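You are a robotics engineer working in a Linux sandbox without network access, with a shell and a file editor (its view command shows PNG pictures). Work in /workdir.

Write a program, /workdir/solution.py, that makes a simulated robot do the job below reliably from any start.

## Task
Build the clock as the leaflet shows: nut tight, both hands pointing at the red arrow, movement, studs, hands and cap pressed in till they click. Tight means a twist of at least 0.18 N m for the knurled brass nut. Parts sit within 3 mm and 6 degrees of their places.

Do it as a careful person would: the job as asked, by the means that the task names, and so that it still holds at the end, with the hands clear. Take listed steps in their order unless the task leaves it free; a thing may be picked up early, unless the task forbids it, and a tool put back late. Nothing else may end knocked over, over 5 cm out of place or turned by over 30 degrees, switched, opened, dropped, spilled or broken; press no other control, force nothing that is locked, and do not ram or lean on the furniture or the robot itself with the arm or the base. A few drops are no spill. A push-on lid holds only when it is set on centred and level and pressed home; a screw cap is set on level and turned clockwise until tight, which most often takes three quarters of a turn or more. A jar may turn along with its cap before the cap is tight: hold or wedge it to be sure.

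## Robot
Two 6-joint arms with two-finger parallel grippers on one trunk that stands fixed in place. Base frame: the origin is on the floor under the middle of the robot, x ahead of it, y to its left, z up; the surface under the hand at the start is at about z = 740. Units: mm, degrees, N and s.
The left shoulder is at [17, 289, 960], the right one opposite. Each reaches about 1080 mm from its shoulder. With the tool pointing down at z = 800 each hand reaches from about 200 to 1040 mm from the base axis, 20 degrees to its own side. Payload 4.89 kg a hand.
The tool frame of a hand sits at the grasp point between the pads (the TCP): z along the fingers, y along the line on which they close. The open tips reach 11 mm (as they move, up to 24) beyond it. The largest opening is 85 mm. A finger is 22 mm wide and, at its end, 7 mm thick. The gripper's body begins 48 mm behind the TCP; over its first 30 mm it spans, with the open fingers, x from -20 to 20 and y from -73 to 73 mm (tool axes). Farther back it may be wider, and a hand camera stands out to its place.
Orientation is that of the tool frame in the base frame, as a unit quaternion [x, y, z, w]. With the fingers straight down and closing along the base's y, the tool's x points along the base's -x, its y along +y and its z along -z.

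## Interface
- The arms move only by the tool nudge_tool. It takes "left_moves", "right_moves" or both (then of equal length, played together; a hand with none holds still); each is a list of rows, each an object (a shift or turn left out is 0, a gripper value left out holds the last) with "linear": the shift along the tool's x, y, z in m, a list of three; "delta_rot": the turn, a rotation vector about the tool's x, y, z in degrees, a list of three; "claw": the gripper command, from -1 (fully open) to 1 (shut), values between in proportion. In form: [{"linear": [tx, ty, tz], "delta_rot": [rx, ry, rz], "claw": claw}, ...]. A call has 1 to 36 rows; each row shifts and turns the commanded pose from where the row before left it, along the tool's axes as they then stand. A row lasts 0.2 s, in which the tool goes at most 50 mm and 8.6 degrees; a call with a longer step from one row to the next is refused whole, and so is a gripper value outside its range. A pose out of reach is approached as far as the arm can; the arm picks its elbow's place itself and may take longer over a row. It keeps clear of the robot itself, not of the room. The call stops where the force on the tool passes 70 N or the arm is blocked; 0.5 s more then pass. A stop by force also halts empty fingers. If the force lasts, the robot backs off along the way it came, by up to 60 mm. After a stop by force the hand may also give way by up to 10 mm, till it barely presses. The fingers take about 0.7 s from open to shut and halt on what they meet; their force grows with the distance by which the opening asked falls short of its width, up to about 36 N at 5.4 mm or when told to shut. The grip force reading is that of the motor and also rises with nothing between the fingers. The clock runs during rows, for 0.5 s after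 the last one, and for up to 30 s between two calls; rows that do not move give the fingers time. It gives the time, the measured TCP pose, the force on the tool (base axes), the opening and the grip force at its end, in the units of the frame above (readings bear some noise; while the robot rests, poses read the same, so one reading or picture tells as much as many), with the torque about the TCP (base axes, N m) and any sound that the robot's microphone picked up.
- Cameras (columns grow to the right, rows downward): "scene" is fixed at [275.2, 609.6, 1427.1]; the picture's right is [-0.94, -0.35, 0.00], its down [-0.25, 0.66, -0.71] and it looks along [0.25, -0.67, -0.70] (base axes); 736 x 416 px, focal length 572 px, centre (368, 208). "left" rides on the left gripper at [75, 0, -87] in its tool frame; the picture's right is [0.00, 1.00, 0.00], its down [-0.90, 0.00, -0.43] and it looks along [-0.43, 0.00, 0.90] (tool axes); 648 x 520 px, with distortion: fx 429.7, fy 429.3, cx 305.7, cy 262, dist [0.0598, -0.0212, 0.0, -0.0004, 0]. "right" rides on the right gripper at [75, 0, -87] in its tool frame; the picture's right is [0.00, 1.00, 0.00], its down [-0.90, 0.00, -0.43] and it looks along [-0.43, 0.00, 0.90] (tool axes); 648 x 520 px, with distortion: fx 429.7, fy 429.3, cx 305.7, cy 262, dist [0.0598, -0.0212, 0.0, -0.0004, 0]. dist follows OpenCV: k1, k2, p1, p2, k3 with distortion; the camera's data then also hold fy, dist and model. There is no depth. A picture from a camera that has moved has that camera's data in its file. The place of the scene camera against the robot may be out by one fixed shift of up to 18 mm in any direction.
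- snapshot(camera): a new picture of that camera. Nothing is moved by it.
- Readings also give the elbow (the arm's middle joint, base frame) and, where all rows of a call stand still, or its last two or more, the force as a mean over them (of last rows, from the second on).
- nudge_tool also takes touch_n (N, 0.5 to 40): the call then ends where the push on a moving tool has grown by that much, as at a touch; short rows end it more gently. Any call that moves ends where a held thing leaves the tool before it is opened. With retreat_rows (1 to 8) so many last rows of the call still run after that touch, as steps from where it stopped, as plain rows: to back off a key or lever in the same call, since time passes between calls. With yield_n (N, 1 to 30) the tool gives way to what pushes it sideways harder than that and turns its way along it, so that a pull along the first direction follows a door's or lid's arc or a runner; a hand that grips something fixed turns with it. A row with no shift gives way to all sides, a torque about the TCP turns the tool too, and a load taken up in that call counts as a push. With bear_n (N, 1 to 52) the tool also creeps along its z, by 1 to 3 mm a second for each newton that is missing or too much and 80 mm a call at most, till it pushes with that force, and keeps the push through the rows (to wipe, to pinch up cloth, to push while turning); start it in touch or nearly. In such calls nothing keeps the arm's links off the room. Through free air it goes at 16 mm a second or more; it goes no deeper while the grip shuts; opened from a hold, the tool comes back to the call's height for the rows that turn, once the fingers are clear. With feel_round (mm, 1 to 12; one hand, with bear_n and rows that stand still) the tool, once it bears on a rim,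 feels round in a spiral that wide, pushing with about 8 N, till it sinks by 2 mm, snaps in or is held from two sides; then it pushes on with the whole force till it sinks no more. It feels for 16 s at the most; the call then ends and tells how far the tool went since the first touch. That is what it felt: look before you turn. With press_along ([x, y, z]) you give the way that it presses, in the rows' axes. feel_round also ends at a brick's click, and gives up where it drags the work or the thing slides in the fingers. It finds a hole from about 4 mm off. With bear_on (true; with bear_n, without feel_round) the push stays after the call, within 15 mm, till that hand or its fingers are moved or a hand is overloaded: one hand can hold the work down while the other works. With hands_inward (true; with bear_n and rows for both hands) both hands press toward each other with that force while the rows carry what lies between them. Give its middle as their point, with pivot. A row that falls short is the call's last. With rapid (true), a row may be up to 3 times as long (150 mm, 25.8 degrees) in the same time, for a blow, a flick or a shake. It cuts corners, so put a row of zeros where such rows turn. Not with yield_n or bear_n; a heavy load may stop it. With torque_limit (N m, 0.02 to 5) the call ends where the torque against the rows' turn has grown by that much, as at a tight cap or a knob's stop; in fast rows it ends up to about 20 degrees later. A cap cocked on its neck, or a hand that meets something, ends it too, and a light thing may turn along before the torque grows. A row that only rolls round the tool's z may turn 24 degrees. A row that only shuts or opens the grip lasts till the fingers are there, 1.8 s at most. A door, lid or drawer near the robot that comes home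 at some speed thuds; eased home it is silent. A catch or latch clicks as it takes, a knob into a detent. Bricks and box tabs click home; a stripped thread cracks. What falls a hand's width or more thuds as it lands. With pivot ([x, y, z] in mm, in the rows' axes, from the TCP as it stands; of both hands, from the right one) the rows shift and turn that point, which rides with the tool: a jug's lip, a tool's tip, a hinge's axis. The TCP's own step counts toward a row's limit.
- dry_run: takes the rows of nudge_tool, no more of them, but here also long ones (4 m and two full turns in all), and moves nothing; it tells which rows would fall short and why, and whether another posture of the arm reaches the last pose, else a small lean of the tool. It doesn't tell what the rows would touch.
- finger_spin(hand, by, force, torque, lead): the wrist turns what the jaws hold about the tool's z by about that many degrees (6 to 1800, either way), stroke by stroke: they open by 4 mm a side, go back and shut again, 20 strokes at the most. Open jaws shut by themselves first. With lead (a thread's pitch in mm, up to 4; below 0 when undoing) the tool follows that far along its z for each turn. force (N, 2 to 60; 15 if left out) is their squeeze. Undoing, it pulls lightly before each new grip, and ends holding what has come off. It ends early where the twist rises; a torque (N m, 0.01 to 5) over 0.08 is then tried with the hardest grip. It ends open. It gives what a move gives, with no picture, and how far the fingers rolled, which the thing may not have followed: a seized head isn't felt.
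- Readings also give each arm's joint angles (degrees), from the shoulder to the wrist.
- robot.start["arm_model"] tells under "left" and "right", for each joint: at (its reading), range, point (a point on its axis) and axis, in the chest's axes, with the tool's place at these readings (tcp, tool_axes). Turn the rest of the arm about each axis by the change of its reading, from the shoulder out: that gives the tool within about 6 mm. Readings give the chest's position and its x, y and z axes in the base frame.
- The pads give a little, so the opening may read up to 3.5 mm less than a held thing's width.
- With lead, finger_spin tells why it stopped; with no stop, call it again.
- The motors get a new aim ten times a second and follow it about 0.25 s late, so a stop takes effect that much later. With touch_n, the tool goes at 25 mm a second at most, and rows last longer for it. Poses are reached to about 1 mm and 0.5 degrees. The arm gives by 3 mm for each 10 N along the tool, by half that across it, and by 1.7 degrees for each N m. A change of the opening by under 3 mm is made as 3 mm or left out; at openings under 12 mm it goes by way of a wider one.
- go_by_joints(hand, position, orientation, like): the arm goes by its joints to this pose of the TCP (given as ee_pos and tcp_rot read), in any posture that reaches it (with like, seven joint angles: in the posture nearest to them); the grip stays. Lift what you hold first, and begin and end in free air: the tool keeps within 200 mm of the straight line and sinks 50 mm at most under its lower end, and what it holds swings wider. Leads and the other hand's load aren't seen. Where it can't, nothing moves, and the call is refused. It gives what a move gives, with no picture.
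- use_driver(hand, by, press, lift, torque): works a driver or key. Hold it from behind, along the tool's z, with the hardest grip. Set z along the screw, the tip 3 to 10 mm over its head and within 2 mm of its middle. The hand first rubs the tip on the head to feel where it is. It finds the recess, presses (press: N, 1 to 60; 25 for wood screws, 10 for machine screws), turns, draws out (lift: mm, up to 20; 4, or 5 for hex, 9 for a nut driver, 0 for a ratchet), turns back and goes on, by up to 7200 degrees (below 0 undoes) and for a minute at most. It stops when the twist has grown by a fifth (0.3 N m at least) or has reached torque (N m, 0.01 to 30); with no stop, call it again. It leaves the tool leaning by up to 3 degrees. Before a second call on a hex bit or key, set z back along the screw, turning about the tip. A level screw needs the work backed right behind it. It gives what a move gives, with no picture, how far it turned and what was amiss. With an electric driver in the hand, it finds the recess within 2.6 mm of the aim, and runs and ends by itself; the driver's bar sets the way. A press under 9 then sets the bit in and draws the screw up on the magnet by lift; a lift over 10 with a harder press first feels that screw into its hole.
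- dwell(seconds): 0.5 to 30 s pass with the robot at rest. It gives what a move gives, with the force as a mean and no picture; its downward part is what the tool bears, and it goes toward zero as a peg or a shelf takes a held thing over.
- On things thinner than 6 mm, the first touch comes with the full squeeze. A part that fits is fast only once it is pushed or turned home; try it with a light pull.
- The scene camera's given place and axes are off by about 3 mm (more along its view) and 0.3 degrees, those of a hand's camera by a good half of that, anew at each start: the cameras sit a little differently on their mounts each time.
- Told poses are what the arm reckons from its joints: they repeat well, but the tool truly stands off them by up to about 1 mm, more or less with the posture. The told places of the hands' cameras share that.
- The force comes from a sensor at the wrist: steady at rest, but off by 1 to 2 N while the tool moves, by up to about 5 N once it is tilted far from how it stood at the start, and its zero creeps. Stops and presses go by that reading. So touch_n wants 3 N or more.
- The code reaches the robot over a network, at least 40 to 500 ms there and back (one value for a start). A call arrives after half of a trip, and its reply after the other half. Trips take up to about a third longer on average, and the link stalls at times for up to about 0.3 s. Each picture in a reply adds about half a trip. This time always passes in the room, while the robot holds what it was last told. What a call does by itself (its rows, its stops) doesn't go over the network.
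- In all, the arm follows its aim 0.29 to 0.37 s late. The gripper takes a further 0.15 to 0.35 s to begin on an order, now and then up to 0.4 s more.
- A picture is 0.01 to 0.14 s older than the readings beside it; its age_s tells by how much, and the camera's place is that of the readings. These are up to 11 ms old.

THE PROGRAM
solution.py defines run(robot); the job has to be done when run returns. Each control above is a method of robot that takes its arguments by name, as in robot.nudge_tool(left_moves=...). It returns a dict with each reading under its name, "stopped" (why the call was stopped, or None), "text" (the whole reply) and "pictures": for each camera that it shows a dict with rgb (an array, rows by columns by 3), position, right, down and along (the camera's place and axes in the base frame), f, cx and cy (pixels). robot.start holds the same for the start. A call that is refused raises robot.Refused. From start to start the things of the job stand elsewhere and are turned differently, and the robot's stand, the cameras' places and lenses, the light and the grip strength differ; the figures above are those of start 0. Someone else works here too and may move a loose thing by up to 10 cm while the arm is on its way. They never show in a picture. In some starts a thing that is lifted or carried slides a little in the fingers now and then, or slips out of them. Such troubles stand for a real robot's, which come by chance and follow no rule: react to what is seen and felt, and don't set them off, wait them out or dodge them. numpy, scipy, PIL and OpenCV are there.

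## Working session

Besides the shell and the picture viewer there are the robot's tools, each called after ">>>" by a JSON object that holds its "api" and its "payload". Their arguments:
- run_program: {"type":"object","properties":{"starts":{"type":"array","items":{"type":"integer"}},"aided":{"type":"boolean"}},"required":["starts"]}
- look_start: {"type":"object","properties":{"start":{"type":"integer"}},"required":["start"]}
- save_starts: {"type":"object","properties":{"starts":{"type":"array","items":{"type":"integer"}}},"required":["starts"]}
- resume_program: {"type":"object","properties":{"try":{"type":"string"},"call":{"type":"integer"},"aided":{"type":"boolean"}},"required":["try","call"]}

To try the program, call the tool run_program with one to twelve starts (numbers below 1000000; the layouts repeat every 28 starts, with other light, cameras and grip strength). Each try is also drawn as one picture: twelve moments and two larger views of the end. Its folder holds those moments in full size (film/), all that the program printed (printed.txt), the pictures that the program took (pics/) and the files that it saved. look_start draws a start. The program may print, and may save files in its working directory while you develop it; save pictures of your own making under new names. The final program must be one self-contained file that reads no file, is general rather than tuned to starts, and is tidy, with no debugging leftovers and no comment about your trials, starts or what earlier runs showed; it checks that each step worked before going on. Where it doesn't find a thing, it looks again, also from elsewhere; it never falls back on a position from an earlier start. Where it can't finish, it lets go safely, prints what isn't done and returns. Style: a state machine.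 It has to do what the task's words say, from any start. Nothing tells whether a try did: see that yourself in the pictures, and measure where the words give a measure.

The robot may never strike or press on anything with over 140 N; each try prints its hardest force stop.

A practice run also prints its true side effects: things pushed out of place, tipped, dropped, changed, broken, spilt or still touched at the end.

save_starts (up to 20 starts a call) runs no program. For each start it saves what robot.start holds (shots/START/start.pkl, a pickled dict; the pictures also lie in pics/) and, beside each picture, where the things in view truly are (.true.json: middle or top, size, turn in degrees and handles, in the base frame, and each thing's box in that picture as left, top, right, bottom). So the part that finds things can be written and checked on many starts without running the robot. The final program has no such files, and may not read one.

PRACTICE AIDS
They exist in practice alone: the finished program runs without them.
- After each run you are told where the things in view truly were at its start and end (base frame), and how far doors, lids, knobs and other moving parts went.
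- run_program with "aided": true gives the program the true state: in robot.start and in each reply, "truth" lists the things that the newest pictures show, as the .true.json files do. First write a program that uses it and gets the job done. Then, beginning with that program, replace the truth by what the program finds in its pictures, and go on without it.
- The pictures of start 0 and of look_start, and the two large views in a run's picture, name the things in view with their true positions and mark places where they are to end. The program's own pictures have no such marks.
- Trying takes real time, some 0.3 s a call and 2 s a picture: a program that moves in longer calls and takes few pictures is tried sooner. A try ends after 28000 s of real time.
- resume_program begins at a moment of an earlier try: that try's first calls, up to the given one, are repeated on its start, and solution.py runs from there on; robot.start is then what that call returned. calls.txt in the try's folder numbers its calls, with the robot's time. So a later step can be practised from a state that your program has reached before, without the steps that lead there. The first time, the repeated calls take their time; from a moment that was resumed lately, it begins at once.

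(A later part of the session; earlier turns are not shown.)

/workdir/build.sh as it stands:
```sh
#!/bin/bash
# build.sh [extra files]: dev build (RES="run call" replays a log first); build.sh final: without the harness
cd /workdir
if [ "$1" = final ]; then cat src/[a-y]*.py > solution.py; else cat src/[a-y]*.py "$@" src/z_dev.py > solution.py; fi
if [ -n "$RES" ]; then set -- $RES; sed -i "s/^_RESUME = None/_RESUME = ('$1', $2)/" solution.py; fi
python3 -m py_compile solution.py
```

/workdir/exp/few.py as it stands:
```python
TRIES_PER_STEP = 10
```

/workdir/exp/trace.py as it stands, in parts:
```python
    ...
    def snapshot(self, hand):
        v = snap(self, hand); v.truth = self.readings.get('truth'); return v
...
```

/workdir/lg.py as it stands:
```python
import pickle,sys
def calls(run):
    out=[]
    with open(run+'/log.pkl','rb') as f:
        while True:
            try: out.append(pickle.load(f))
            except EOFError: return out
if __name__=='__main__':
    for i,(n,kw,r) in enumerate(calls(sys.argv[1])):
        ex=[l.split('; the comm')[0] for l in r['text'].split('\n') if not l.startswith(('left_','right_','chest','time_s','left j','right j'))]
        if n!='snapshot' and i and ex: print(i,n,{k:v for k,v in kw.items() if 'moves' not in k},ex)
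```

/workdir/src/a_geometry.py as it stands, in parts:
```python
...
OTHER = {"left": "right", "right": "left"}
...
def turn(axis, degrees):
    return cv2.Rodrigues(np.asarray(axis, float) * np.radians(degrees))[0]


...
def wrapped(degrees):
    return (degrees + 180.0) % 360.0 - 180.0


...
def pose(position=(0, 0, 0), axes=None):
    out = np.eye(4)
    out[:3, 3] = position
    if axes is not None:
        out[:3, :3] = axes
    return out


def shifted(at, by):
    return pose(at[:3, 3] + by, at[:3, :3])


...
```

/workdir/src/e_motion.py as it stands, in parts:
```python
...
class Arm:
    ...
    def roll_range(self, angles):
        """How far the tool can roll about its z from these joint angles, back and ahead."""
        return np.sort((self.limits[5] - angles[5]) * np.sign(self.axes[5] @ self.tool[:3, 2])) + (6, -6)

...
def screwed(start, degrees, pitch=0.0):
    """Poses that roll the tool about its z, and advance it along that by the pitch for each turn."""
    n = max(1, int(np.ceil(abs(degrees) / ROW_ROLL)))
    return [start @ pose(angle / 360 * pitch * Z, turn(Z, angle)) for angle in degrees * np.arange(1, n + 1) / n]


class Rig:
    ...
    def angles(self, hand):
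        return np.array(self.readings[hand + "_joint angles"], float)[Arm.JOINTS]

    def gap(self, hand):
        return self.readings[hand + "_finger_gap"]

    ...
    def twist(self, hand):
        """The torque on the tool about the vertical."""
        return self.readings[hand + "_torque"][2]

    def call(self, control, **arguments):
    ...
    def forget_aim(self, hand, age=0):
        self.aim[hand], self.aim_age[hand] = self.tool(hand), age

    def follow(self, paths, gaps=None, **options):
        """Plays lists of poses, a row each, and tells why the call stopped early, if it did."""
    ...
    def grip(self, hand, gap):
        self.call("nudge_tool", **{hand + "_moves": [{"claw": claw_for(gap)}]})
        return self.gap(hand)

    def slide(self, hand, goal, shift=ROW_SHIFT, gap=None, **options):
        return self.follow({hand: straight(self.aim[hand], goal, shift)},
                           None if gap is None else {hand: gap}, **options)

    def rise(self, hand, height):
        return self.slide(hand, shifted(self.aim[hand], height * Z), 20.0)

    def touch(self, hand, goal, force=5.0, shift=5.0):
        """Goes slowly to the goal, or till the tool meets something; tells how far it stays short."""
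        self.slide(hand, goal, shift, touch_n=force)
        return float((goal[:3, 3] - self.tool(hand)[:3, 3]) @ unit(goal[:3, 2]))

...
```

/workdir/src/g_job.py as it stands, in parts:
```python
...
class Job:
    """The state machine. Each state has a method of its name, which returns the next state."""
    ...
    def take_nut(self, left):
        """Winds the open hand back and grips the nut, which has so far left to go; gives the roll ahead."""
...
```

```bash
cd /workdir; python3 - <<'E'
from lg import calls
for run in ('026_start30','026_start40'):
    L=calls('/workdir/runs/'+run)
    print([(i,'right' if 'right_moves' in k else 'left') for i,(n,k,r) in enumerate(L) if k.get('torque_limit',0)>0.15])
E
cat > exp/nutx.py <<'E'


def _nutx(self):
    hand, rig = self.hand, self.rig
    self.take_nut(0.0)
    rig.slide(hand, rig.aim[hand] @ pose(2.5 * Z))
    rig.snapshot(hand)
    def yaw():
        t = {x['name'].split()[-1]: x['yaw'] for x in rig.readings['truth']}
        return wrapped(t.get('nut', np.nan) - y0)
    y0 = 0; y0 = yaw()
    def steps(name, n, by, rows=3):
        o = []
        for _ in range(n):
            rig.follow({hand: screwed(rig.aim[hand], by) + [rig.aim[hand] @ pose(axes=turn(Z, by))] * (rows - 1)})
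            o.append('%.1f:%.2f' % (-yaw(), rig.twist(hand)))
        print(name, ' '.join(o), 'Fz %.0f' % rig.readings[hand + '_wrist_force'][2], [l for l in rig.readings['text'].split('\n') if l.startswith('heard')])
    steps('zero', 1, 0)
    steps('in', 14, 4)
    steps('out', 12, -4)
    steps('in', 20, 4)
    steps('fast', 3, 23)
    steps('fast46', 1, 46)
    steps('out', 12, -4)
    rig.grip(hand, 38); rig.forget_aim(hand)
    self.take_nut(0.0)
    r = rig.call('finger_spin', hand=hand, by=120, force=60, torque=0.3)
    print('spin', -yaw(), [l for l in r['text'].split('\n') if not l.startswith(('left_', 'right_', 'chest'))])
    rig.forget_aim(hand)
    rig.grip(hand, 0)
    steps('out', 12, -4)
    raise SystemError('end')


Job.twist_nut = _nutx
E
RES="026_start30 137" ./build.sh exp/trace.py exp/few.py exp/nutx.py
```

```text
[(139, 'right')]
[(138, 'right')]
```

>>> {"api": "resume_program", "payload": {"try": "026_start30", "call": 137, "aided": true}}

```text
start 30: the program ran to its end; ended at 558 s after 83 calls; force stops 0; side effects: clock nut is still touched; picture: runs/027_start30/film.png
truly, at the start (base frame, mm): marbled clock dial middle [702.0, -34.0, 748.0], turned -85.0 degrees; yellow centre cover middle [442.0, 274.0, 745.0], turned 109.0 degrees; steel washer middle [714.0, -294.0, 758.0], turned -90.0 degrees; small orange stud middle [480.0, 251.0, 748.0], turned -79.0 degrees; large teal stud middle [481.0, 118.0, 760.0], turned -106.0 degrees; small orange stud middle [449.0, 48.0, 748.0], turned -108.0 degrees; small orange stud middle [634.0, 196.0, 748.0], turned 150.0 degrees; small orange stud middle [521.0, 106.0, 760.0], turned -106.0 degrees; large teal stud middle [619.0, 145.0, 750.0], turned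 -51.0 degrees; small orange stud middle [495.0, -177.0, 748.0], turned -65.0 degrees; small orange stud middle [541.0, -220.0, 760.0], turned -90.0 degrees; large teal stud middle [579.0, -319.0, 750.0], turned -148.0 degrees; large teal stud middle [583.0, -178.0, 760.0], turned -90.0 degrees; small orange stud middle [618.0, -245.0, 748.0], turned 91.0 degrees; small orange stud middle [583.0, -262.0, 760.0], turned -90.0 degrees; clock movement middle [760.0, 190.0, 758.0], turned 66.0 degrees
truly, at the end (base frame, mm): marbled clock dial middle [700.0, -34.0, 748.0], turned -86.0 degrees; yellow centre cover middle [701.0, -33.0, 762.0], turned 98.0 degrees; steel washer middle [700.0, -34.0, 769.0], turned -71.0 degrees; small orange stud middle [480.0, 251.0, 748.0], turned -79.0 degrees; large teal stud middle [481.0, 118.0, 760.0], turned -106.0 degrees; small orange stud middle [449.0, 48.0, 748.0], turned -108.0 degrees; small orange stud middle [634.0, 196.0, 748.0], turned 150.0 degrees; small orange stud middle [521.0, 106.0, 760.0], turned -106.0 degrees; large teal stud middle [619.0, 145.0, 750.0], turned -51.0 degrees; small orange stud middle [495.0, -177.0, 748.0], turned -65.0 degrees; large teal stud middle [583.0, -178.0, 760.0], turned -90.0 degrees; clock movement middle [700.0, -34.0, 773.0], turned -85.0 degrees; knurled brass nut middle [700.0, -34.0, 774.0], turned 44.0 degrees; short hour hand middle [704.0, -192.0, 759.0], turned -90.0 degrees; long minute hand middle [715.0, -237.0, 759.0], turned -90.0 degrees; red end cap middle [692.0, -383.0, 746.0], turned -14.0 degrees
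CRASH e "solution.py", line 1845, in tighten
    elif stiff and self.twist_nut():
                   ~~~~~~~~~~~~~~^^
  File "solution.py", line 2137, in _nutx
    raise SystemError('end')
SystemError: end

real time 352 s, cpu 55 s
```

```bash
cd /workdir; grep "\] \(zero\|in\|out\|fast\|spin\)" runs/027_start30/notes.txt | cut -c1-420; RES="026_start40 136" ./build.sh exp/trace.py exp/few.py exp/nutx.py
```

```text
[140] zero nan:-0.03 Fz 7 []
[154] in nan:0.06 nan:0.08 nan:0.08 nan:0.11 nan:0.13 nan:0.15 nan:0.12 nan:0.13 nan:0.14 nan:0.17 nan:0.15 nan:0.13 nan:0.10 nan:0.12 Fz 4 []
[166] out nan:-0.16 nan:-0.12 nan:-0.09 nan:-0.07 nan:-0.05 nan:-0.05 nan:-0.03 nan:-0.04 nan:-0.05 nan:-0.04 nan:-0.04 nan:-0.04 Fz 3 []
[186] in nan:0.01 nan:0.01 nan:0.01 nan:0.02 nan:0.03 nan:0.03 nan:0.04 nan:0.06 nan:0.07 nan:0.08 nan:0.09 nan:0.12 nan:0.14 nan:0.13 nan:0.14 nan:0.15 nan:0.17 nan:0.17 nan:0.14 nan:0.13 Fz 0 []
[189] fast nan:0.14 nan:0.13 nan:0.14 Fz 0 []
[190] fast46 nan:0.11 Fz 0 []
[202] out nan:-0.19 nan:-0.15 nan:-0.12 nan:-0.10 nan:-0.12 nan:-0.15 nan:-0.13 nan:-0.09 nan:-0.07 nan:-0.07 nan:-0.04 nan:-0.04 Fz 0 []
[207] spin nan ['time_s: 535.1', 'fingers rolled: 120.0', 'strokes: 2']
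[220] out nan:-0.11 nan:-0.11 nan:-0.12 nan:-0.20 nan:-0.09 nan:-0.08 nan:-0.05 nan:-0.04 nan:-0.04 nan:-0.03 nan:-0.04 nan:-0.04 Fz 1 []
```

>>> {"api": "resume_program", "payload": {"try": "026_start40", "call": 136, "aided": true}}

```text
start 40: the program ran to its end; ended at 466 s after 83 calls; force stops 0; side effects: clock nut is still touched; picture: runs/028_start40/film.png
truly, at the start (base frame, mm): marbled clock dial middle [660.0, -23.0, 748.0], turned -88.0 degrees; yellow centre cover middle [706.0, 233.0, 745.0], turned -9.0 degrees; steel washer middle [713.0, -314.0, 758.0], turned -95.0 degrees; small orange stud middle [486.0, 239.0, 748.0], turned 70.0 degrees; large teal stud middle [541.0, 180.0, 760.0], turned -90.0 degrees; small orange stud middle [473.0, 137.0, 748.0], turned -63.0 degrees; small orange stud middle [635.0, 239.0, 748.0], turned 150.0 degrees; small orange stud middle [641.0, 195.0, 748.0], turned 56.0 degrees; large teal stud middle [583.0, 138.0, 760.0], turned -90.0 degrees; small orange stud middle [484.0, -197.0, 748.0], turned -51.0 degrees; small orange stud middle [546.0, -228.0, 760.0], turned -97.0 degrees; large teal stud middle [456.0, -331.0, 750.0], turned -127.0 degrees; large teal stud middle [592.0, -191.0, 760.0], turned -97.0 degrees; small orange stud middle [588.0, -233.0, 760.0], turned -97.0 degrees; small orange stud middle [597.0, -316.0, 748.0], turned -32.0 degrees; clock movement middle [670.0, 124.0, 758.0], turned -132.0 degrees
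truly, at the end (base frame, mm): marbled clock dial middle [660.0, -23.0, 748.0], turned -89.0 degrees; yellow centre cover middle [660.0, -22.0, 762.0], turned -22.0 degrees; small orange stud middle [486.0, 239.0, 748.0], turned 70.0 degrees; large teal stud middle [541.0, 180.0, 760.0], turned -90.0 degrees; small orange stud middle [473.0, 137.0, 748.0], turned -63.0 degrees; small orange stud middle [635.0, 239.0, 748.0], turned 150.0 degrees; small orange stud middle [641.0, 195.0, 748.0], turned 56.0 degrees; large teal stud middle [583.0, 138.0, 760.0], turned -90.0 degrees; small orange stud middle [484.0, -197.0, 748.0], turned -51.0 degrees; small orange stud middle [546.0, -228.0, 760.0], turned -97.0 degrees; large teal stud middle [456.0, -331.0, 750.0], turned -127.0 degrees; large teal stud middle [592.0, -191.0, 760.0], turned -97.0 degrees; small orange stud middle [588.0, -233.0, 760.0], turned -97.0 degrees; clock movement middle [660.0, -23.0, 773.0], turned -89.0 degrees; knurled brass nut middle [660.0, -23.0, 774.0], turned 25.0 degrees; short hour hand middle [713.0, -211.0, 759.0], turned -95.0 degrees
CRASH e "solution.py", line 1845, in tighten
    elif stiff and self.twist_nut():
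                   ~~~~~~~~~~~~~~^^
  File "solution.py", line 2137, in _nutx
    raise SystemError('end')
SystemError: end

real time 311 s, cpu 53 s
```

```bash
cd /workdir; grep "\] \(zero\|in\|out\|fast\|spin\)" runs/028_start40/notes.txt | cut -c1-420
```

```text
[139] zero -0.0:0.01 Fz 4 []
[153] in 4.0:0.09 8.0:0.12 12.0:0.17 13.0:0.16 14.0:0.21 16.0:0.23 18.0:0.24 19.0:0.25 19.0:0.20 20.0:0.17 20.0:0.18 20.0:0.24 21.0:0.25 21.0:0.22 Fz 3 []
[165] out 20.0:-0.19 20.0:-0.19 19.0:-0.22 15.0:-0.17 12.0:-0.19 7.0:-0.08 3.0:-0.07 -1.0:-0.05 -5.0:-0.03 -9.0:-0.03 -13.0:-0.03 -17.0:-0.02 Fz 2 []
[185] in -13.0:0.04 -9.0:0.05 -5.0:0.04 -1.0:0.08 3.0:0.08 7.0:0.11 11.0:0.15 13.0:0.18 15.0:0.21 17.0:0.27 18.0:0.22 18.0:0.23 19.0:0.22 19.0:0.27 20.0:0.28 20.0:0.23 21.0:0.18 21.0:0.16 21.0:0.21 22.0:0.27 Fz -0 []
[188] fast 22.0:0.20 23.0:0.17 23.0:0.17 Fz -1 []
[189] fast46 23.0:0.25 Fz -1 []
[201] out 23.0:-0.20 23.0:-0.15 22.0:-0.23 21.0:-0.24 18.0:-0.20 14.0:-0.15 10.0:-0.18 6.0:-0.07 2.0:-0.05 -3.0:-0.04 -6.0:-0.02 -11.0:-0.03 Fz -1 []
[206] spin 19.0 ['time_s: 447.5', 'fingers rolled: 19.0', 'strokes: 2', 'stopped: the twist at the wrist rose to the torque asked for']
[219] out 19.0:-0.18 15.0:-0.18 11.0:-0.19 7.0:-0.08 3.0:-0.05 -1.0:-0.04 -5.0:-0.02 -9.0:-0.03 -13.0:-0.02 -16.0:-0.03 -16.0:-0.03 -17.0:-0.04 Fz -1 []
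```

```bash
cd /workdir; python3 - <<'E'
from lg import calls
for run in ('027_start30','028_start40'):
    L=calls('/workdir/runs/'+run)
    for i in (137,138,139,140,141):
        print(i,L[i][0],[t['name'].split()[-1][:4] for t in L[i][2]['truth']])
    print([t for t in L[141][2]['truth'] if 'nut' in t['name'] or 'dial' in t['name']])
import glob
for r in sorted(glob.glob('/workdir/runs/02[3-6]_*')):
    try: L=calls(r)
    except Exception: continue
    for i,(n,k,x) in enumerate(L):
        if 0.15<k.get('torque_limit',0)<0.25: print(r[-11:],i,round(max(L[i-2][2]['right_grasp_force'],L[i-2][2]['left_grasp_force'])),any('nut' in t['name'] for t in x['truth']),end=' | ')
E
```

```text
137 nudge_tool ['dial', 'cove', 'wash', 'stud', 'stud', 'stud', 'stud', 'stud', 'stud', 'stud', 'stud', 'stud', 'stud', 'stud', 'stud', 'move']
138 nudge_tool ['dial', 'cove', 'wash', 'stud', 'stud', 'stud', 'stud', 'stud', 'stud', 'stud', 'stud', 'stud', 'stud', 'stud', 'stud', 'move']
139 snapshot ['dial', 'cove', 'wash', 'stud', 'stud', 'stud', 'stud', 'stud', 'stud', 'stud', 'stud', 'stud', 'stud', 'stud', 'stud', 'move']
140 nudge_tool ['dial', 'cove', 'wash', 'stud', 'stud', 'stud', 'stud', 'stud', 'stud', 'stud', 'stud', 'stud', 'stud', 'stud', 'stud', 'move']
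141 nudge_tool ['dial', 'cove', 'wash', 'stud', 'stud', 'stud', 'stud', 'stud', 'stud', 'stud', 'stud', 'stud', 'stud', 'stud', 'stud', 'move']
[{'name': 'marbled clock dial', 'centre': [700.0, -34.0, 748.0], 'size': [190.0, 190.0, 16.0], 'yaw': -85.0, 'tilt': 0, 'foot_top_z': [740.0, 756.0]}]
137 nudge_tool ['dial', 'cove', 'wash', 'stud', 'stud', 'stud', 'stud', 'stud', 'stud', 'stud', 'stud', 'stud', 'stud', 'stud', 'stud', 'move']
138 snapshot ['dial', 'cove', 'wash', 'stud', 'stud', 'stud', 'stud', 'stud', 'stud', 'stud', 'stud', 'stud', 'stud', 'stud', 'move', 'nut']
139 nudge_tool ['dial', 'cove', 'wash', 'stud', 'stud', 'stud', 'stud', 'stud', 'stud', 'stud', 'stud', 'stud', 'stud', 'stud', 'move', 'nut']
140 nudge_tool ['dial', 'cove', 'wash', 'stud', 'stud', 'stud', 'stud', 'stud', 'stud', 'stud', 'stud', 'stud', 'stud', 'stud', 'move', 'nut']
141 nudge_tool ['dial', 'cove', 'wash', 'stud', 'stud', 'stud', 'stud', 'stud', 'stud', 'stud', 'stud', 'stud', 'stud', 'stud', 'move', 'nut']
[{'name': 'marbled clock dial', 'centre': [660.0, -23.0, 748.0], 'size': [190.0, 190.0, 16.0], 'yaw': -88.0, 'tilt': 0, 'foot_top_z': [740.0, 756.0]}, {'name': 'knurled brass nut', 'centre': [660.0, -23.0, 774.0], 'size': [28.0, 28.0, 8.0], 'yaw': 0.0, 'tilt': 0, 'foot_top_z': [770.0, 778.0]}]
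/024_start0 137 36 False | /024_start1 129 44 False | 024_start15 137 30 False | /024_start7 130 23 False | 025_start11 151 22 False | 025_start13 137 37 False | 025_start16 130 44 True | 025_start27 152 39 True | 025_start35 155 31 True | /025_start4 152 36 False | 025_start43 137 38 True | /025_start9 195 32 False | 026_start30 139 24 False | 026_start34 163 29 True | 026_start36 206 28 False | 026_start40 138 43 True | 026_start46 138 28 False | 
```

```bash
cd /workdir; python3 - <<'E'
s=open('exp/nutx.py').read()
s=s.replace("    rig.snapshot(hand)\n","    rig.snapshot(hand); rig.call('snapshot', camera='scene'); rig.snapshot(OTHER[hand])\n")
a=s.index("    steps('zero'"); b=s.index("    raise System")
s=s[:a]+'''    print('zero', y0, [t['name'][-4:] for t in rig.readings['truth']])
    steps('in', 16, 4)
    steps('fast', 4, 23)
    steps('fast92', 1, 92)
    steps('out', 14, -4)
    self.take_nut(0.0)
    steps('in', 1, 120)
    steps('in', 1, 120)
    steps('out', 2, -23)
    rig.grip(hand, 38); rig.rise(hand, 15); rig.grip(hand, 16)
    rig.follow({hand: screwed(rig.aim[hand], rig.arms[hand].roll_range(rig.angles(hand))[0])})
    rig.touch(hand, shifted(rig.aim[hand], -20 * Z), 4.0)
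    for f in (25, 45):
        for _ in range(3):
            rig.follow({hand: [rig.aim[hand]] * 3 + [rig.aim[hand] @ pose(axes=turn(Z, a)) for a in range(8, 49, 8)]}, bear_n=f)
            print('top', f, '%.0f:%.2f' % (-yaw(), rig.twist(hand)), rig.readings[hand + '_wrist_force'], rig.gap(hand), rig.readings['stopped'], [l for l in rig.readings['text'].split('\\n') if l.startswith('heard')])
'''+s[b:]
open('exp/nutx.py','w').write(s)
E
RES="026_start30 137" ./build.sh exp/trace.py exp/few.py exp/nutx.py
```

```text
(no output)
```

>>> {"api": "resume_program", "payload": {"try": "026_start30", "call": 137, "aided": true}}

```text
start 30: the program ran to its end; ended at 516 s after 57 calls; force stops 0; side effects: clock works is still touched; clock nut is still touched; picture: runs/029_start30/film.png
truly, at the start (base frame, mm): marbled clock dial middle [702.0, -34.0, 748.0], turned -85.0 degrees; yellow centre cover middle [442.0, 274.0, 745.0], turned 109.0 degrees; steel washer middle [714.0, -294.0, 758.0], turned -90.0 degrees; small orange stud middle [480.0, 251.0, 748.0], turned -79.0 degrees; large teal stud middle [481.0, 118.0, 760.0], turned -106.0 degrees; small orange stud middle [449.0, 48.0, 748.0], turned -108.0 degrees; small orange stud middle [634.0, 196.0, 748.0], turned 150.0 degrees; small orange stud middle [521.0, 106.0, 760.0], turned -106.0 degrees; large teal stud middle [619.0, 145.0, 750.0], turned -51.0 degrees; small orange stud middle [495.0, -177.0, 748.0], turned -65.0 degrees; small orange stud middle [541.0, -220.0, 760.0], turned -90.0 degrees; large teal stud middle [579.0, -319.0, 750.0], turned -148.0 degrees; large teal stud middle [583.0, -178.0, 760.0], turned -90.0 degrees; small orange stud middle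 [618.0, -245.0, 748.0], turned 91.0 degrees; small orange stud middle [583.0, -262.0, 760.0], turned -90.0 degrees; clock movement middle [760.0, 190.0, 758.0], turned 66.0 degrees
truly, at the end (base frame, mm): marbled clock dial middle [701.0, -33.0, 748.0], turned -85.0 degrees; yellow centre cover middle [701.0, -32.0, 762.0], turned 98.0 degrees; small orange stud middle [480.0, 251.0, 748.0], turned -79.0 degrees; large teal stud middle [481.0, 118.0, 760.0], turned -106.0 degrees; small orange stud middle [449.0, 48.0, 748.0], turned -108.0 degrees; small orange stud middle [634.0, 196.0, 748.0], turned 150.0 degrees; small orange stud middle [521.0, 106.0, 760.0], turned -106.0 degrees; large teal stud middle [619.0, 145.0, 750.0], turned -51.0 degrees; small orange stud middle [495.0, -177.0, 748.0], turned -65.0 degrees; small orange stud middle [541.0, -220.0, 760.0], turned -90.0 degrees; large teal stud middle [583.0, -178.0, 760.0], turned -90.0 degrees; clock movement middle [701.0, -33.0, 773.0], turned -85.0 degrees; knurled brass nut middle [701.0, -33.0, 774.0], turned 9.0 degrees; red end cap middle [692.0, -383.0, 746.0], turned -14.0 degrees; clock leaflet middle [918.0, -20.0, 873.0], turned -90.0 degrees; parts rest middle [714.0, -242.0, 751.0], turned -90.0 degrees
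CRASH e "solution.py", line 1845, in tighten
    elif stiff and self.twist_nut():
                   ~~~~~~~~~~~~~~^^
  File "solution.py", line 2139, in _nutx
    raise SystemError('end')
SystemError: end

real time 239 s, cpu 47 s
```

```bash
cd /workdir; grep "\] \(zero\|in\|out\|fast\|spin\|top\)" runs/029_start30/notes.txt | cut -c1-420
```

```text
[141] zero 26.0 ['dial', 'over', 'stud', 'stud', 'stud', 'stud', 'stud', 'stud', 'stud', 'stud', 'ment', ' nut', ' cap', 'flet', 'rest', 'lder']
[157] in 3.0:0.07 5.0:0.07 7.0:0.09 9.0:0.11 11.0:0.14 13.0:0.13 13.0:0.11 13.0:0.12 14.0:0.13 14.0:0.17 15.0:0.16 15.0:0.19 16.0:0.11 16.0:0.12 16.0:0.15 16.0:0.15 Fz 3 []
[161] fast 17.0:0.11 17.0:0.17 17.0:0.15 18.0:0.13 Fz -0 []
[162] fast92 19.0:0.14 Fz 0 []
[176] out 19.0:-0.11 18.0:-0.13 18.0:-0.15 17.0:-0.15 17.0:-0.17 16.0:-0.09 16.0:-0.14 15.0:-0.13 15.0:-0.13 15.0:-0.12 14.0:-0.13 14.0:-0.13 11.0:-0.11 7.0:-0.07 Fz -0 []
[180] in 17.0:0.15 Fz -0 []
[181] in 18.0:0.16 Fz 0 []
[183] out -1.0:-0.04 -24.0:-0.02 Fz 0 []
[189] top 25 9:-0.07 [-2.2, -5.3, 26.4] 17.2 None []
[190] top 25 11:0.25 [-4.0, -10.6, 26.8] 16.8 None []
[191] top 25 13:0.24 [-4.1, -4.5, 26.2] 16.0 None []
[192] top 45 16:0.26 [3.6, -6.9, 44.8] 13.7 None []
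[193] top 45 17:-0.02 [1.1, 0.0, 2.8] 16.0 stopped in row 9 (right hand): the held thing left the tool; the commanded pose is now the measured one []
[194] top 45 17:0.51 [-10.2, -26.3, 44.9] 19.1 None []
```

```bash
cd /workdir; ls; ls src exp; wc -l src/*; cat build.sh
```

```text
__pycache__
base.py
build.sh
cam.py
cl.py
dev.py
e1.py
ed.py
endv.py
exp
fix0left.pkl
ih.py
kin.py
lg.py
mont.py
nt.sh
om.py
pics
plan.py
pu.py
rp.py
runs
shots
show.py
slid.py
solution.py
src
start0
sv.py
t.py
tab.py
tr.sh
tw.py
v
exp:
common.py
e1.py
e2.py
e3.py
e4.py
few.py
hard.py
nutx.py
s1.py
trace.py

src:
a_geometry.py
b_vision.py
c_dial.py
d_bench.py
e_motion.py
f_plans.py
g_job.py
z_dev.py
   335 src/a_geometry.py
   326 src/b_vision.py
   140 src/c_dial.py
   277 src/d_bench.py
   249 src/e_motion.py
   274 src/f_plans.py
   444 src/g_job.py
    57 src/z_dev.py
  2102 total
#!/bin/bash
# build.sh [extra files]: dev build (RES="run call" replays a log first); build.sh final: without the harness
cd /workdir
if [ "$1" = final ]; then cat src/[a-y]*.py > solution.py; else cat src/[a-y]*.py "$@" src/z_dev.py > solution.py; fi
if [ -n "$RES" ]; then set -- $RES; sed -i "s/^_RESUME = None/_RESUME = ('$1', $2)/" solution.py; fi
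python3 -m py_compile solution.py
```

```bash
cd /workdir; cat src/g_job.py
```

```text
# ---------------------------------------------------------------- the job

PARK = {hand: pose((430.0, SIDE[hand] * 430.0, 1000.0), tool_axes(0)) for hand in HANDS}
THREAD_PITCH, TIGHT, AIMED_TWIST = 1.5, 0.18, 0.27
PUSHES = (14.0, 21.0, 30.0)
EMPTY_GAP = 1.3
TRIES_PER_STEP = 20


class State(Enum):
    SURVEY = auto()
    CALIBRATE = auto()
    CHOOSE = auto()
    LOOK = auto()
    PICK = auto()
    HAND_OVER = auto()
    SET_ASIDE = auto()
    SET_IN = auto()
    TIGHTEN = auto()
    CHECK = auto()
    PRESS = auto()
    INSPECT = auto()
    RECOVER = auto()
    FINISH = auto()
    DONE = auto()


class Job:
    """The state machine. Each state has a method of its name, which returns the next state."""

    def __init__(self, robot):
        self.rig, self.bench = Rig(robot), Bench()
        self.planner = Planner(self.rig, self.bench)
        self.home, self.uncalibrated = dict(self.rig.aim), list(HANDS)
        self.surveys, self.tries = 0, dict.fromkeys(LEAFLET + [None], 0)
        self.views, self.grasp = [], None
        self.hand, self.held, self.held_gap = HANDS[0], None, 0.0
        self.unchecked, self.clicks_before = False, 0
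        self.faults = []

    def run(self):
        state = State.SURVEY
        while state is not State.DONE:
            if state in (State.CHOOSE, State.RECOVER):
                self.tries[self.step] += 1
                state = state if self.tries[self.step] <= TRIES_PER_STEP else State.FINISH
            try:
                state = getattr(self, state.name.lower())()
            except Trouble as trouble:
                print(f"{self.step or 'inspection'}: {trouble}")
                state = State.DONE if state is State.FINISH else State.RECOVER

    @property
    def step(self):
        return next((step for step in LEAFLET if step not in self.bench.done), None)

    @property
    def clicked(self):
        return self.rig.clicks > self.clicks_before

    # ------------------------------------------------------------ finding things

    def survey(self):
        """Both hands look over their halves of the table, from other places each time."""
        beside = (230.0, 170.0, 310.0)[self.surveys % 3]
        self.surveys += 1
        self.views = []
        for x, lean in ((430.0, -12.0), (580.0, -12.0), (720.0, -5.0)):
            axes = tool_axes(0, lean)
            self.go({hand: pose((x, SIDE[hand] * beside, 1130.0) - axes @ CAMERA_PLACE, axes) for hand in HANDS},
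                    dict.fromkeys(HANDS, FULL_GAP))
            self.views += [self.rig.snapshot(hand) for hand in HANDS]
        self.go({"right": pose((590.0, 0.0, 1040.0), tool_axes(0, -12))})
        self.views.append(self.rig.snapshot("right"))
        self.find_dial(self.views)
        if self.uncalibrated:
            return State.CALIBRATE
        self.bench.take_stock(self.views)
        return State.CHOOSE

    def calibrate(self):
        """Measures how each hand's camera sits on its mount, from the dial's holes."""
        top = carry(self.bench.dial, DIAL_HEIGHT * Z)
        while self.uncalibrated:
            hand, views = self.uncalibrated[-1], []
            outward = self.rig.arms[hand].outward(top) / 2
            for yaw, lean, distance in ((-45, 0, 250), (0, 18, 230), (45, 0, 250)):
                axes = tool_axes(outward + yaw, lean)
                self.go({hand: pose(top - axes @ (distance * CAMERA_AXIS + CAMERA_PLACE), axes)})
                views.append(self.rig.snapshot(hand))
            self.find_dial(views)
            fix = mount_error(self.bench.dial, views)
            if fix is None:
                raise Trouble(f"the {hand} camera doesn't show the dial's holes well")
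            self.rig.mount[self.uncalibrated.pop()] = fix
            self.views += views
        for view in self.views:
            view.correct(self.rig.mount[view.hand])
        self.find_dial(self.views[-6:])
        self.bench.take_stock(self.views)
        return State.CHOOSE

    def choose(self):
        """Settles which hand goes for which part."""
        if self.step is None:
            return State.INSPECT
        if self.unchecked:
            return State.TIGHTEN if self.step.kind is NUT else State.PRESS
        self.grasp = self.planner.errand(self.step)
        if self.grasp is None:
            self.unchecked = self.tries[self.step] > 2
            raise Trouble("none is in sight that can be grasped")
        self.hand = self.grasp.hand
        return State.LOOK

    def look(self):
        """Takes two close pictures of the part, and plans the grasp anew from them."""
        hand, part = self.hand, self.grasp.part
        self.views = []
        for slant in (42.0, 8.0):
            tool = self.planner.viewpoint(hand, part.middle, slant, 175.0, [part])
            if tool is not None:
                self.go({hand: tool}, {hand: FULL_GAP})
                self.views.append(self.rig.snapshot(hand))
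        found = self.bench.look_closer(part, self.views) if self.views else part
        if found is None:
            raise Trouble(f"the {part.kind.name} isn't where it was seen")
        self.bench.refresh(found, self.views)
        grasp = self.planner.grasp(hand, self.step, found)
        if grasp is None or grasp.cost > self.grasp.cost + 15 or self.bench.topmost(found) is not found:
            return State.CHOOSE
        self.grasp = grasp
        return State.PICK

    # ------------------------------------------------------------ moving parts

    def pick(self):
        """Checks from just above that the part is still there, grasps it and lifts it."""
        hand, grasp, rig = self.hand, self.grasp, self.rig
        self.go({hand: shifted(grasp.tool, STAND_OFF * Z)}, {hand: grasp.opening})
        part = self.bench.adjust(grasp.part, self.views + [rig.snapshot(hand)])
        if part.misfit > GOOD_FIT + 0.1:
            raise Trouble(f"the {part.kind.name} has been moved")
        tool = part.pose @ inverse(grasp.part.pose) @ grasp.tool
        rig.slide(hand, shifted(tool, 30 * Z))
        self.bench.misses.append(part.middle)
        short = rig.touch(hand, tool)
        if short > 2.5:
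            raise Trouble(f"the fingers met something {short:.0f} mm too early")
        if rig.readings["stopped"]:
            rig.rise(hand, 0.8)
        narrowest = EMPTY_GAP if grasp.use is Use.SET_ASIDE else grasp.width - 3.6
        if not narrowest < rig.grip(hand, 0.0) < grasp.width + 2.5:
            raise Trouble(f"the fingers closed to {rig.gap(hand):.0f} mm, not to {grasp.width:.0f} mm")
        self.bench.misses.pop()
        self.bench.loose.remove(grasp.part)
        self.held, self.held_gap = held_by(rig.tool(hand), part), rig.gap(hand)
        rig.rise(hand, STAND_OFF)
        self.check_hold()
        return {Use.SET_IN: State.SET_IN, Use.PASS_ON: State.HAND_OVER, Use.SET_ASIDE: State.SET_ASIDE}[grasp.use]

    def hand_over(self):
        """The other hand takes the part by its top, so that it can set it in from above."""
        giver, taker, kind, rig = self.hand, OTHER[self.hand], self.held.kind, self.rig
        meeting = self.planner.meeting(giver, self.step, self.held)
        if meeting is None:
            return State.SET_ASIDE
        giving, taking = meeting
        planned = Part(kind, giving @ self.held.pose)
        self.go({giver: giving, taker: shifted(taking, 110 * planned.axis)}, {taker: kind.width + 16})
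        rig.slide(taker, shifted(taking, STAND_OFF * planned.axis))
        self.check_hold()
        part = self.held_part_in(rig.snapshot(taker))
        short = rig.touch(taker, part.pose @ inverse(planned.pose) @ taking, 6.0)
        if short > 2.5 or not -3.6 < rig.grip(taker, 0.0) - kind.width < 2.5:
            rig.grip(taker, kind.width + 16)
            rig.slide(taker, shifted(taking, 110 * planned.axis))
            raise Trouble("the other hand didn't get hold of it")
        rig.grip(giver, self.held_gap + 14)
        self.hand, self.held, self.held_gap = taker, held_by(rig.tool(taker), part), rig.gap(taker)
        rig.slide(taker, shifted(rig.aim[taker], 40 * planned.axis), 20.0)
        rig.follow({hand: straight(rig.aim[hand], rig.aim[hand] @ pose(-45 * Z)) for hand in HANDS})
        rig.travel({giver: PARK[giver]}, self.bench.solids())
        self.check_hold()
        return State.SET_IN

    def set_aside(self):
        """Puts the held part down on a free spot, where it is easier to get at."""
        hand, rig = self.hand, self.rig
        tool = self.planner.free_spot(hand, self.held)
        self.go({hand: shifted(tool, 40 * Z)})
        self.check_hold()
        rig.touch(hand, shifted(tool, -6 * Z), 4.0, 4.0)
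        self.bench.loose.append(Part(self.held.kind, rig.tool(hand) @ self.held.pose))
        self.let_go()
        return State.CHOOSE

    def set_in(self):
        """Lowers the held part into its seat, and pushes it home if it is one that clicks."""
        hand, step, rig = self.hand, self.step, self.rig
        kind, self.clicks_before = step.kind, rig.clicks
        for width in (2.0, 3.5, 5.0):
            seat = self.sight_seat()
            if seat is None:
                return State.SET_ASIDE
            above = shifted(seat, (step.entry + 8) * Z)
            rig.follow({hand: straight(rig.aim[hand], above, 20.0) + [above]})
            self.check_hold()
            proud = max(0.0, tip_reach(kind.width) - self.held.pose[2, 3]) if kind is WASHER else 0.0
            goal = shifted(seat, (BUSH_TOP - NUT.seat if kind is NUT else proud) * Z)
            rig.touch(hand, shifted(goal, -6 * Z), 7.0, 2.5)
            self.check_hold()
            if kind in (HOUR, MINUTE):
                self.aim_blade()
            if 2.5 < rig.height_over(hand, goal) < step.entry + 5:
                rig.feel_in(hand, PUSHES[1] if kind.clicks else 9.0, width)
            if kind.clicks and rig.height_over(hand, goal) < 4:
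                self.push_home()
            if self.clicked or rig.height_over(hand, goal) < 3.5:
                self.unchecked = True
                self.let_go()
                return State.TIGHTEN if kind is NUT else State.CHECK
            rig.rise(hand, step.entry + 10)
        raise Trouble("it doesn't go into its seat")

    def tighten(self):
        """Runs the nut down its thread stroke by stroke, and then turns it on while reading the twist."""
        rig = self.rig
        left = self.feel_top()
        if not -2 < left < BUSH_TOP - NUT.seat + 3:
            self.unchecked = False
            raise Trouble("it isn't on its thread")
        hand = self.hand
        rig.rise(hand, 3.0)
        for _ in range(16):
            ahead = self.take_nut(left)
            before, pushed = rig.tool(hand)[2, 3], rig.aim[hand] @ pose(1.5 * Z)
            stiff = rig.follow({hand: [pushed] * 2 + screwed(pushed, ahead, THREAD_PITCH * (left > 1))}, torque_limit=0.12)
            left -= before - rig.tool(hand)[2, 3]
            if stiff and left > 3.5:
                rig.follow({hand: screwed(rig.aim[hand], rig.arms[hand].roll_range(rig.angles(hand))[0])})
            elif stiff and self.twist_nut():
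                self.let_go()
                return State.PRESS
        raise Trouble("it doesn't get tight")

    # ------------------------------------------------------------ checking

    def check(self):
        """A part counts as done where it has clicked, if it is one that clicks, and shows in its seat."""
        step, view = self.step, self.rig.snapshot(self.hand)
        self.locate_dial(view)
        part = self.bench.in_seat(step, [view])
        if part is None or step.kind.clicks and not self.clicked:
            return State.PRESS
        return self.accept()

    def press(self):
        """Feels with the finger tips how high the part sits, and presses one that clicks home."""
        step, rig = self.step, self.rig
        high = self.feel_top()
        if step.kind.clicks and -2 < high < min(step.entry, 8.0) - 1:
            before = rig.tool(self.hand)
            self.clicks_before = rig.clicks
            self.push_home()
            high += rig.height_over(self.hand, before)
        rig.rise(self.hand, 55.0)
        if not -2.5 < high < 1.5:
            self.unchecked = False
            raise Trouble(f"the finger tips find its seat {high:+.0f} mm off its height")
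        return self.accept()

    def inspect(self):
        """Looks at the finished clock from two sides; studs or a cap that are missing are set in again."""
        top, views = carry(self.bench.dial, DIAL_HEIGHT * Z), []
        hand = "left" if top[1] > 0 else "right"
        for yaw in (-40, 40):
            axes = tool_axes(self.rig.arms[hand].outward(top) / 2 + yaw)
            self.go({hand: pose(top - axes @ (280 * CAMERA_AXIS + CAMERA_PLACE), axes)}, {hand: FULL_GAP})
            views.append(self.rig.snapshot(hand))
        self.find_dial(views)
        for step in LEAFLET:
            if step.kind.pin or step.kind is CAP:
                if self.bench.in_seat(step, views) is None:
                    self.bench.done.remove(step)
                    self.unchecked = True
                    return State.CHOOSE
        self.faults = [f"the {step} is {abs(askew):.0f} degrees off the arrow" for step in (Step(HOUR), Step(MINUTE))
                       for askew in [self.bench.askew(step, views)] if abs(askew) > 6]
        return State.FINISH

    def recover(self):
        """Gets the hands clear, puts down what is still held, and starts over from a new survey."""
        self.get_clear()
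        return State.SURVEY

    def finish(self):
        """Leaves the hands empty and clear of the clock, and tells what isn't done."""
        missing = [str(step) for step in LEAFLET if step not in self.bench.done] + self.faults
        print("Not done: " + ", ".join(missing) if missing else "The clock is built.")
        self.get_clear()
        self.go(self.home)
        return State.DONE

    # ------------------------------------------------------------ shared moves

    def go(self, goals, gaps=None):
        """Takes hands to poses through free air; a hand without one gets out of the way."""
        solids = [] if self.bench.dial is None else self.bench.solids()
        loads = {self.hand: self.held.points} if self.held else {}
        idle = {hand: PARK[hand] for hand in HANDS
                if hand not in goals and row_count(self.rig.aim[hand], PARK[hand]) > 0.5}
        self.rig.travel({**goals, **idle}, solids, loads, gaps)

    def get_clear(self):
        rig = self.rig
        self.held_gap = rig.gap(self.hand)
        if self.held_gap < EMPTY_GAP:
            self.held = None
        for hand in HANDS:
            rig.forget_aim(hand)
            if rig.aim[hand][2, 3] < TRAVEL_HEIGHT - 10:
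                if self.held is None and rig.readings[hand + "_grasp_force"] > 3:
                    rig.grip(hand, rig.gap(hand) + 8)
                rig.rise(hand, min(60.0, TRAVEL_HEIGHT - rig.aim[hand][2, 3]))
        if self.held is not None:
            self.set_aside()

    def check_hold(self):
        if self.rig.gap(self.hand) < EMPTY_GAP:
            raise Trouble("it slipped out of the fingers")
        if abs(self.rig.gap(self.hand) - self.held_gap) > 1.5:
            raise Trouble("it has shifted in the fingers")

    def let_go(self):
        self.rig.grip(self.hand, max(self.rig.gap(self.hand), self.held.kind.width if self.held else 0) + 10)
        self.held = None
        self.rig.rise(self.hand, 55.0)

    def accept(self):
        seat = self.step.seat(self.bench.dial)
        self.bench.loose = [part for part in self.bench.loose if np.linalg.norm(part.pose[:3, 3] - seat[:3, 3]) > 6]
        self.bench.done.append(self.step)
        self.unchecked = False
        return State.CHOOSE

    def find_dial(self, views):
        known = self.bench.dial
        dial = find_dial(views, self.bench.filled, bearing(known[:3, 0]) if self.bench.done else None)
        if dial is None:
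            raise Trouble("the dial isn't in sight")
        self.bench.dial = dial

    def locate_dial(self, view):
        """Corrects the dial's pose from a close view, and tells whether it shows there."""
        for slack in (3.0, 7.0):
            dial = refine_dial(self.bench.dial, [view], self.bench.filled, slack)
            if dial is not None:
                self.bench.dial = dial
                return True
        return False

    def held_part_in(self, view):
        """The held part where the view shows it, as it may have slid or turned in the fingers."""
        tool = self.rig.tool(self.hand)
        part = Part(self.held.kind, tool @ self.held.pose)
        fingers = [] if view.hand == self.hand else [carry(tool, piece) for piece in finger_pieces(self.rig.gap(self.hand))]
        return self.bench.fit_held(part, view, tool, fingers)

    def sight_seat(self):
        """From over the seat, measures the dial and the held part; gives the tool's pose for seating it."""
        hand, step, rig = self.hand, self.step, self.rig
        for height in (HOVER, HOVER + 15, HOVER + 60):
            planned = self.planner.seat(hand, step, self.held, (step.kind.width + 10,))
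            if planned is None:
                return None
            aside = 45 * planned[:3, 1] * np.sign(-planned[0, 1] or 1) if step.kind in (NUT, MINUTE) else 0 * Z
            self.go({hand: shifted(planned, (step.entry + height) * Z + aside)})
            self.check_hold()
            view = rig.snapshot(hand)
            if self.locate_dial(view):
                self.held = Part(step.kind, inverse(view.tool) @ self.held_part_in(view).pose)
                seat = seating(step, self.bench.dial, self.held, planned)
                if row_count(planned, seat) < 3:
                    return seat
        raise Trouble("the dial isn't where it was")

    def push_home(self):
        """Pushes harder and harder, till the part clicks."""
        for force in PUSHES:
            if not self.clicked:
                self.rig.push(self.hand, force)

    def aim_blade(self):
        """Turns a clock hand that touches the spindle till it points at the arrow."""
        hand, rig = self.hand, self.rig
        part = self.held_part_in(rig.snapshot(hand))
        askew = wrapped(bearing(part.pose[:3, 0]) - bearing(self.bench.dial[:3, 0]))
        if abs(askew) > 1.5:
            rig.slide(hand, moved_by(rig.aim[hand], part.pose[:3, 3], np.r_[0, 0, 0, -askew * Z]))

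    def feel_top(self):
        """How far over its proper height the finger tips meet the top of the step's part."""
        step, rig = self.step, self.rig
        self.hand, tool = self.planner.pressing(step, self.hand)
        self.go({self.hand: shifted(tool, 50 * Z)}, {self.hand: step.kind.straddle})
        before = self.bench.dial
        self.locate_dial(rig.snapshot(self.hand))
        tool = self.bench.dial @ inverse(before) @ tool
        rig.slide(self.hand, shifted(tool, 25 * Z))
        return rig.touch(self.hand, shifted(tool, -4 * Z), 4.0) - 4

    def take_nut(self, left):
        """Winds the open hand back and grips the nut, which has so far left to go; gives the roll ahead."""
        hand, rig = self.hand, self.rig
        rig.grip(hand, NUT.width + 10)
        level = NUT.seat + max(left, 0.0) + 2.5 + tip_reach(NUT.width)
        start = pose(carry(self.bench.dial, level * Z), frame(-Z, rig.aim[hand][:3, 0]))
        back, ahead = rig.arms[hand].roll_range(rig.angles(hand))
        rig.follow({hand: straight(rig.aim[hand], start, 10.0) + screwed(start, back)})
        if abs(rig.grip(hand, 0.0) - NUT.width) > 3.6:
            raise Trouble("the fingers don't find the nut")
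        return ahead - back

    def twist_nut(self):
        """Turns the seated nut on in small steps, bearing down so that the dial holds; tells whether it is tight."""
        hand, rig = self.hand, self.rig
        self.take_nut(0.0)
        rig.slide(hand, rig.aim[hand] @ pose(2.5 * Z))
        zero = rig.twist(hand)
        slowly = [rig.aim[hand] @ pose(axes=turn(Z, angle)) for angle in range(2, 73, 2)]
        tight = bool(rig.follow({hand: slowly}, torque_limit=TIGHT + 0.02))
        for _ in range(10):
            rig.follow({hand: [rig.aim[hand] @ pose(axes=turn(Z, 4))] * 3})
            tight = tight or rig.twist(hand) - zero > TIGHT
            if rig.twist(hand) - zero > AIMED_TWIST:
                break
        return tight


def run(robot):
    Job(robot).run()
```

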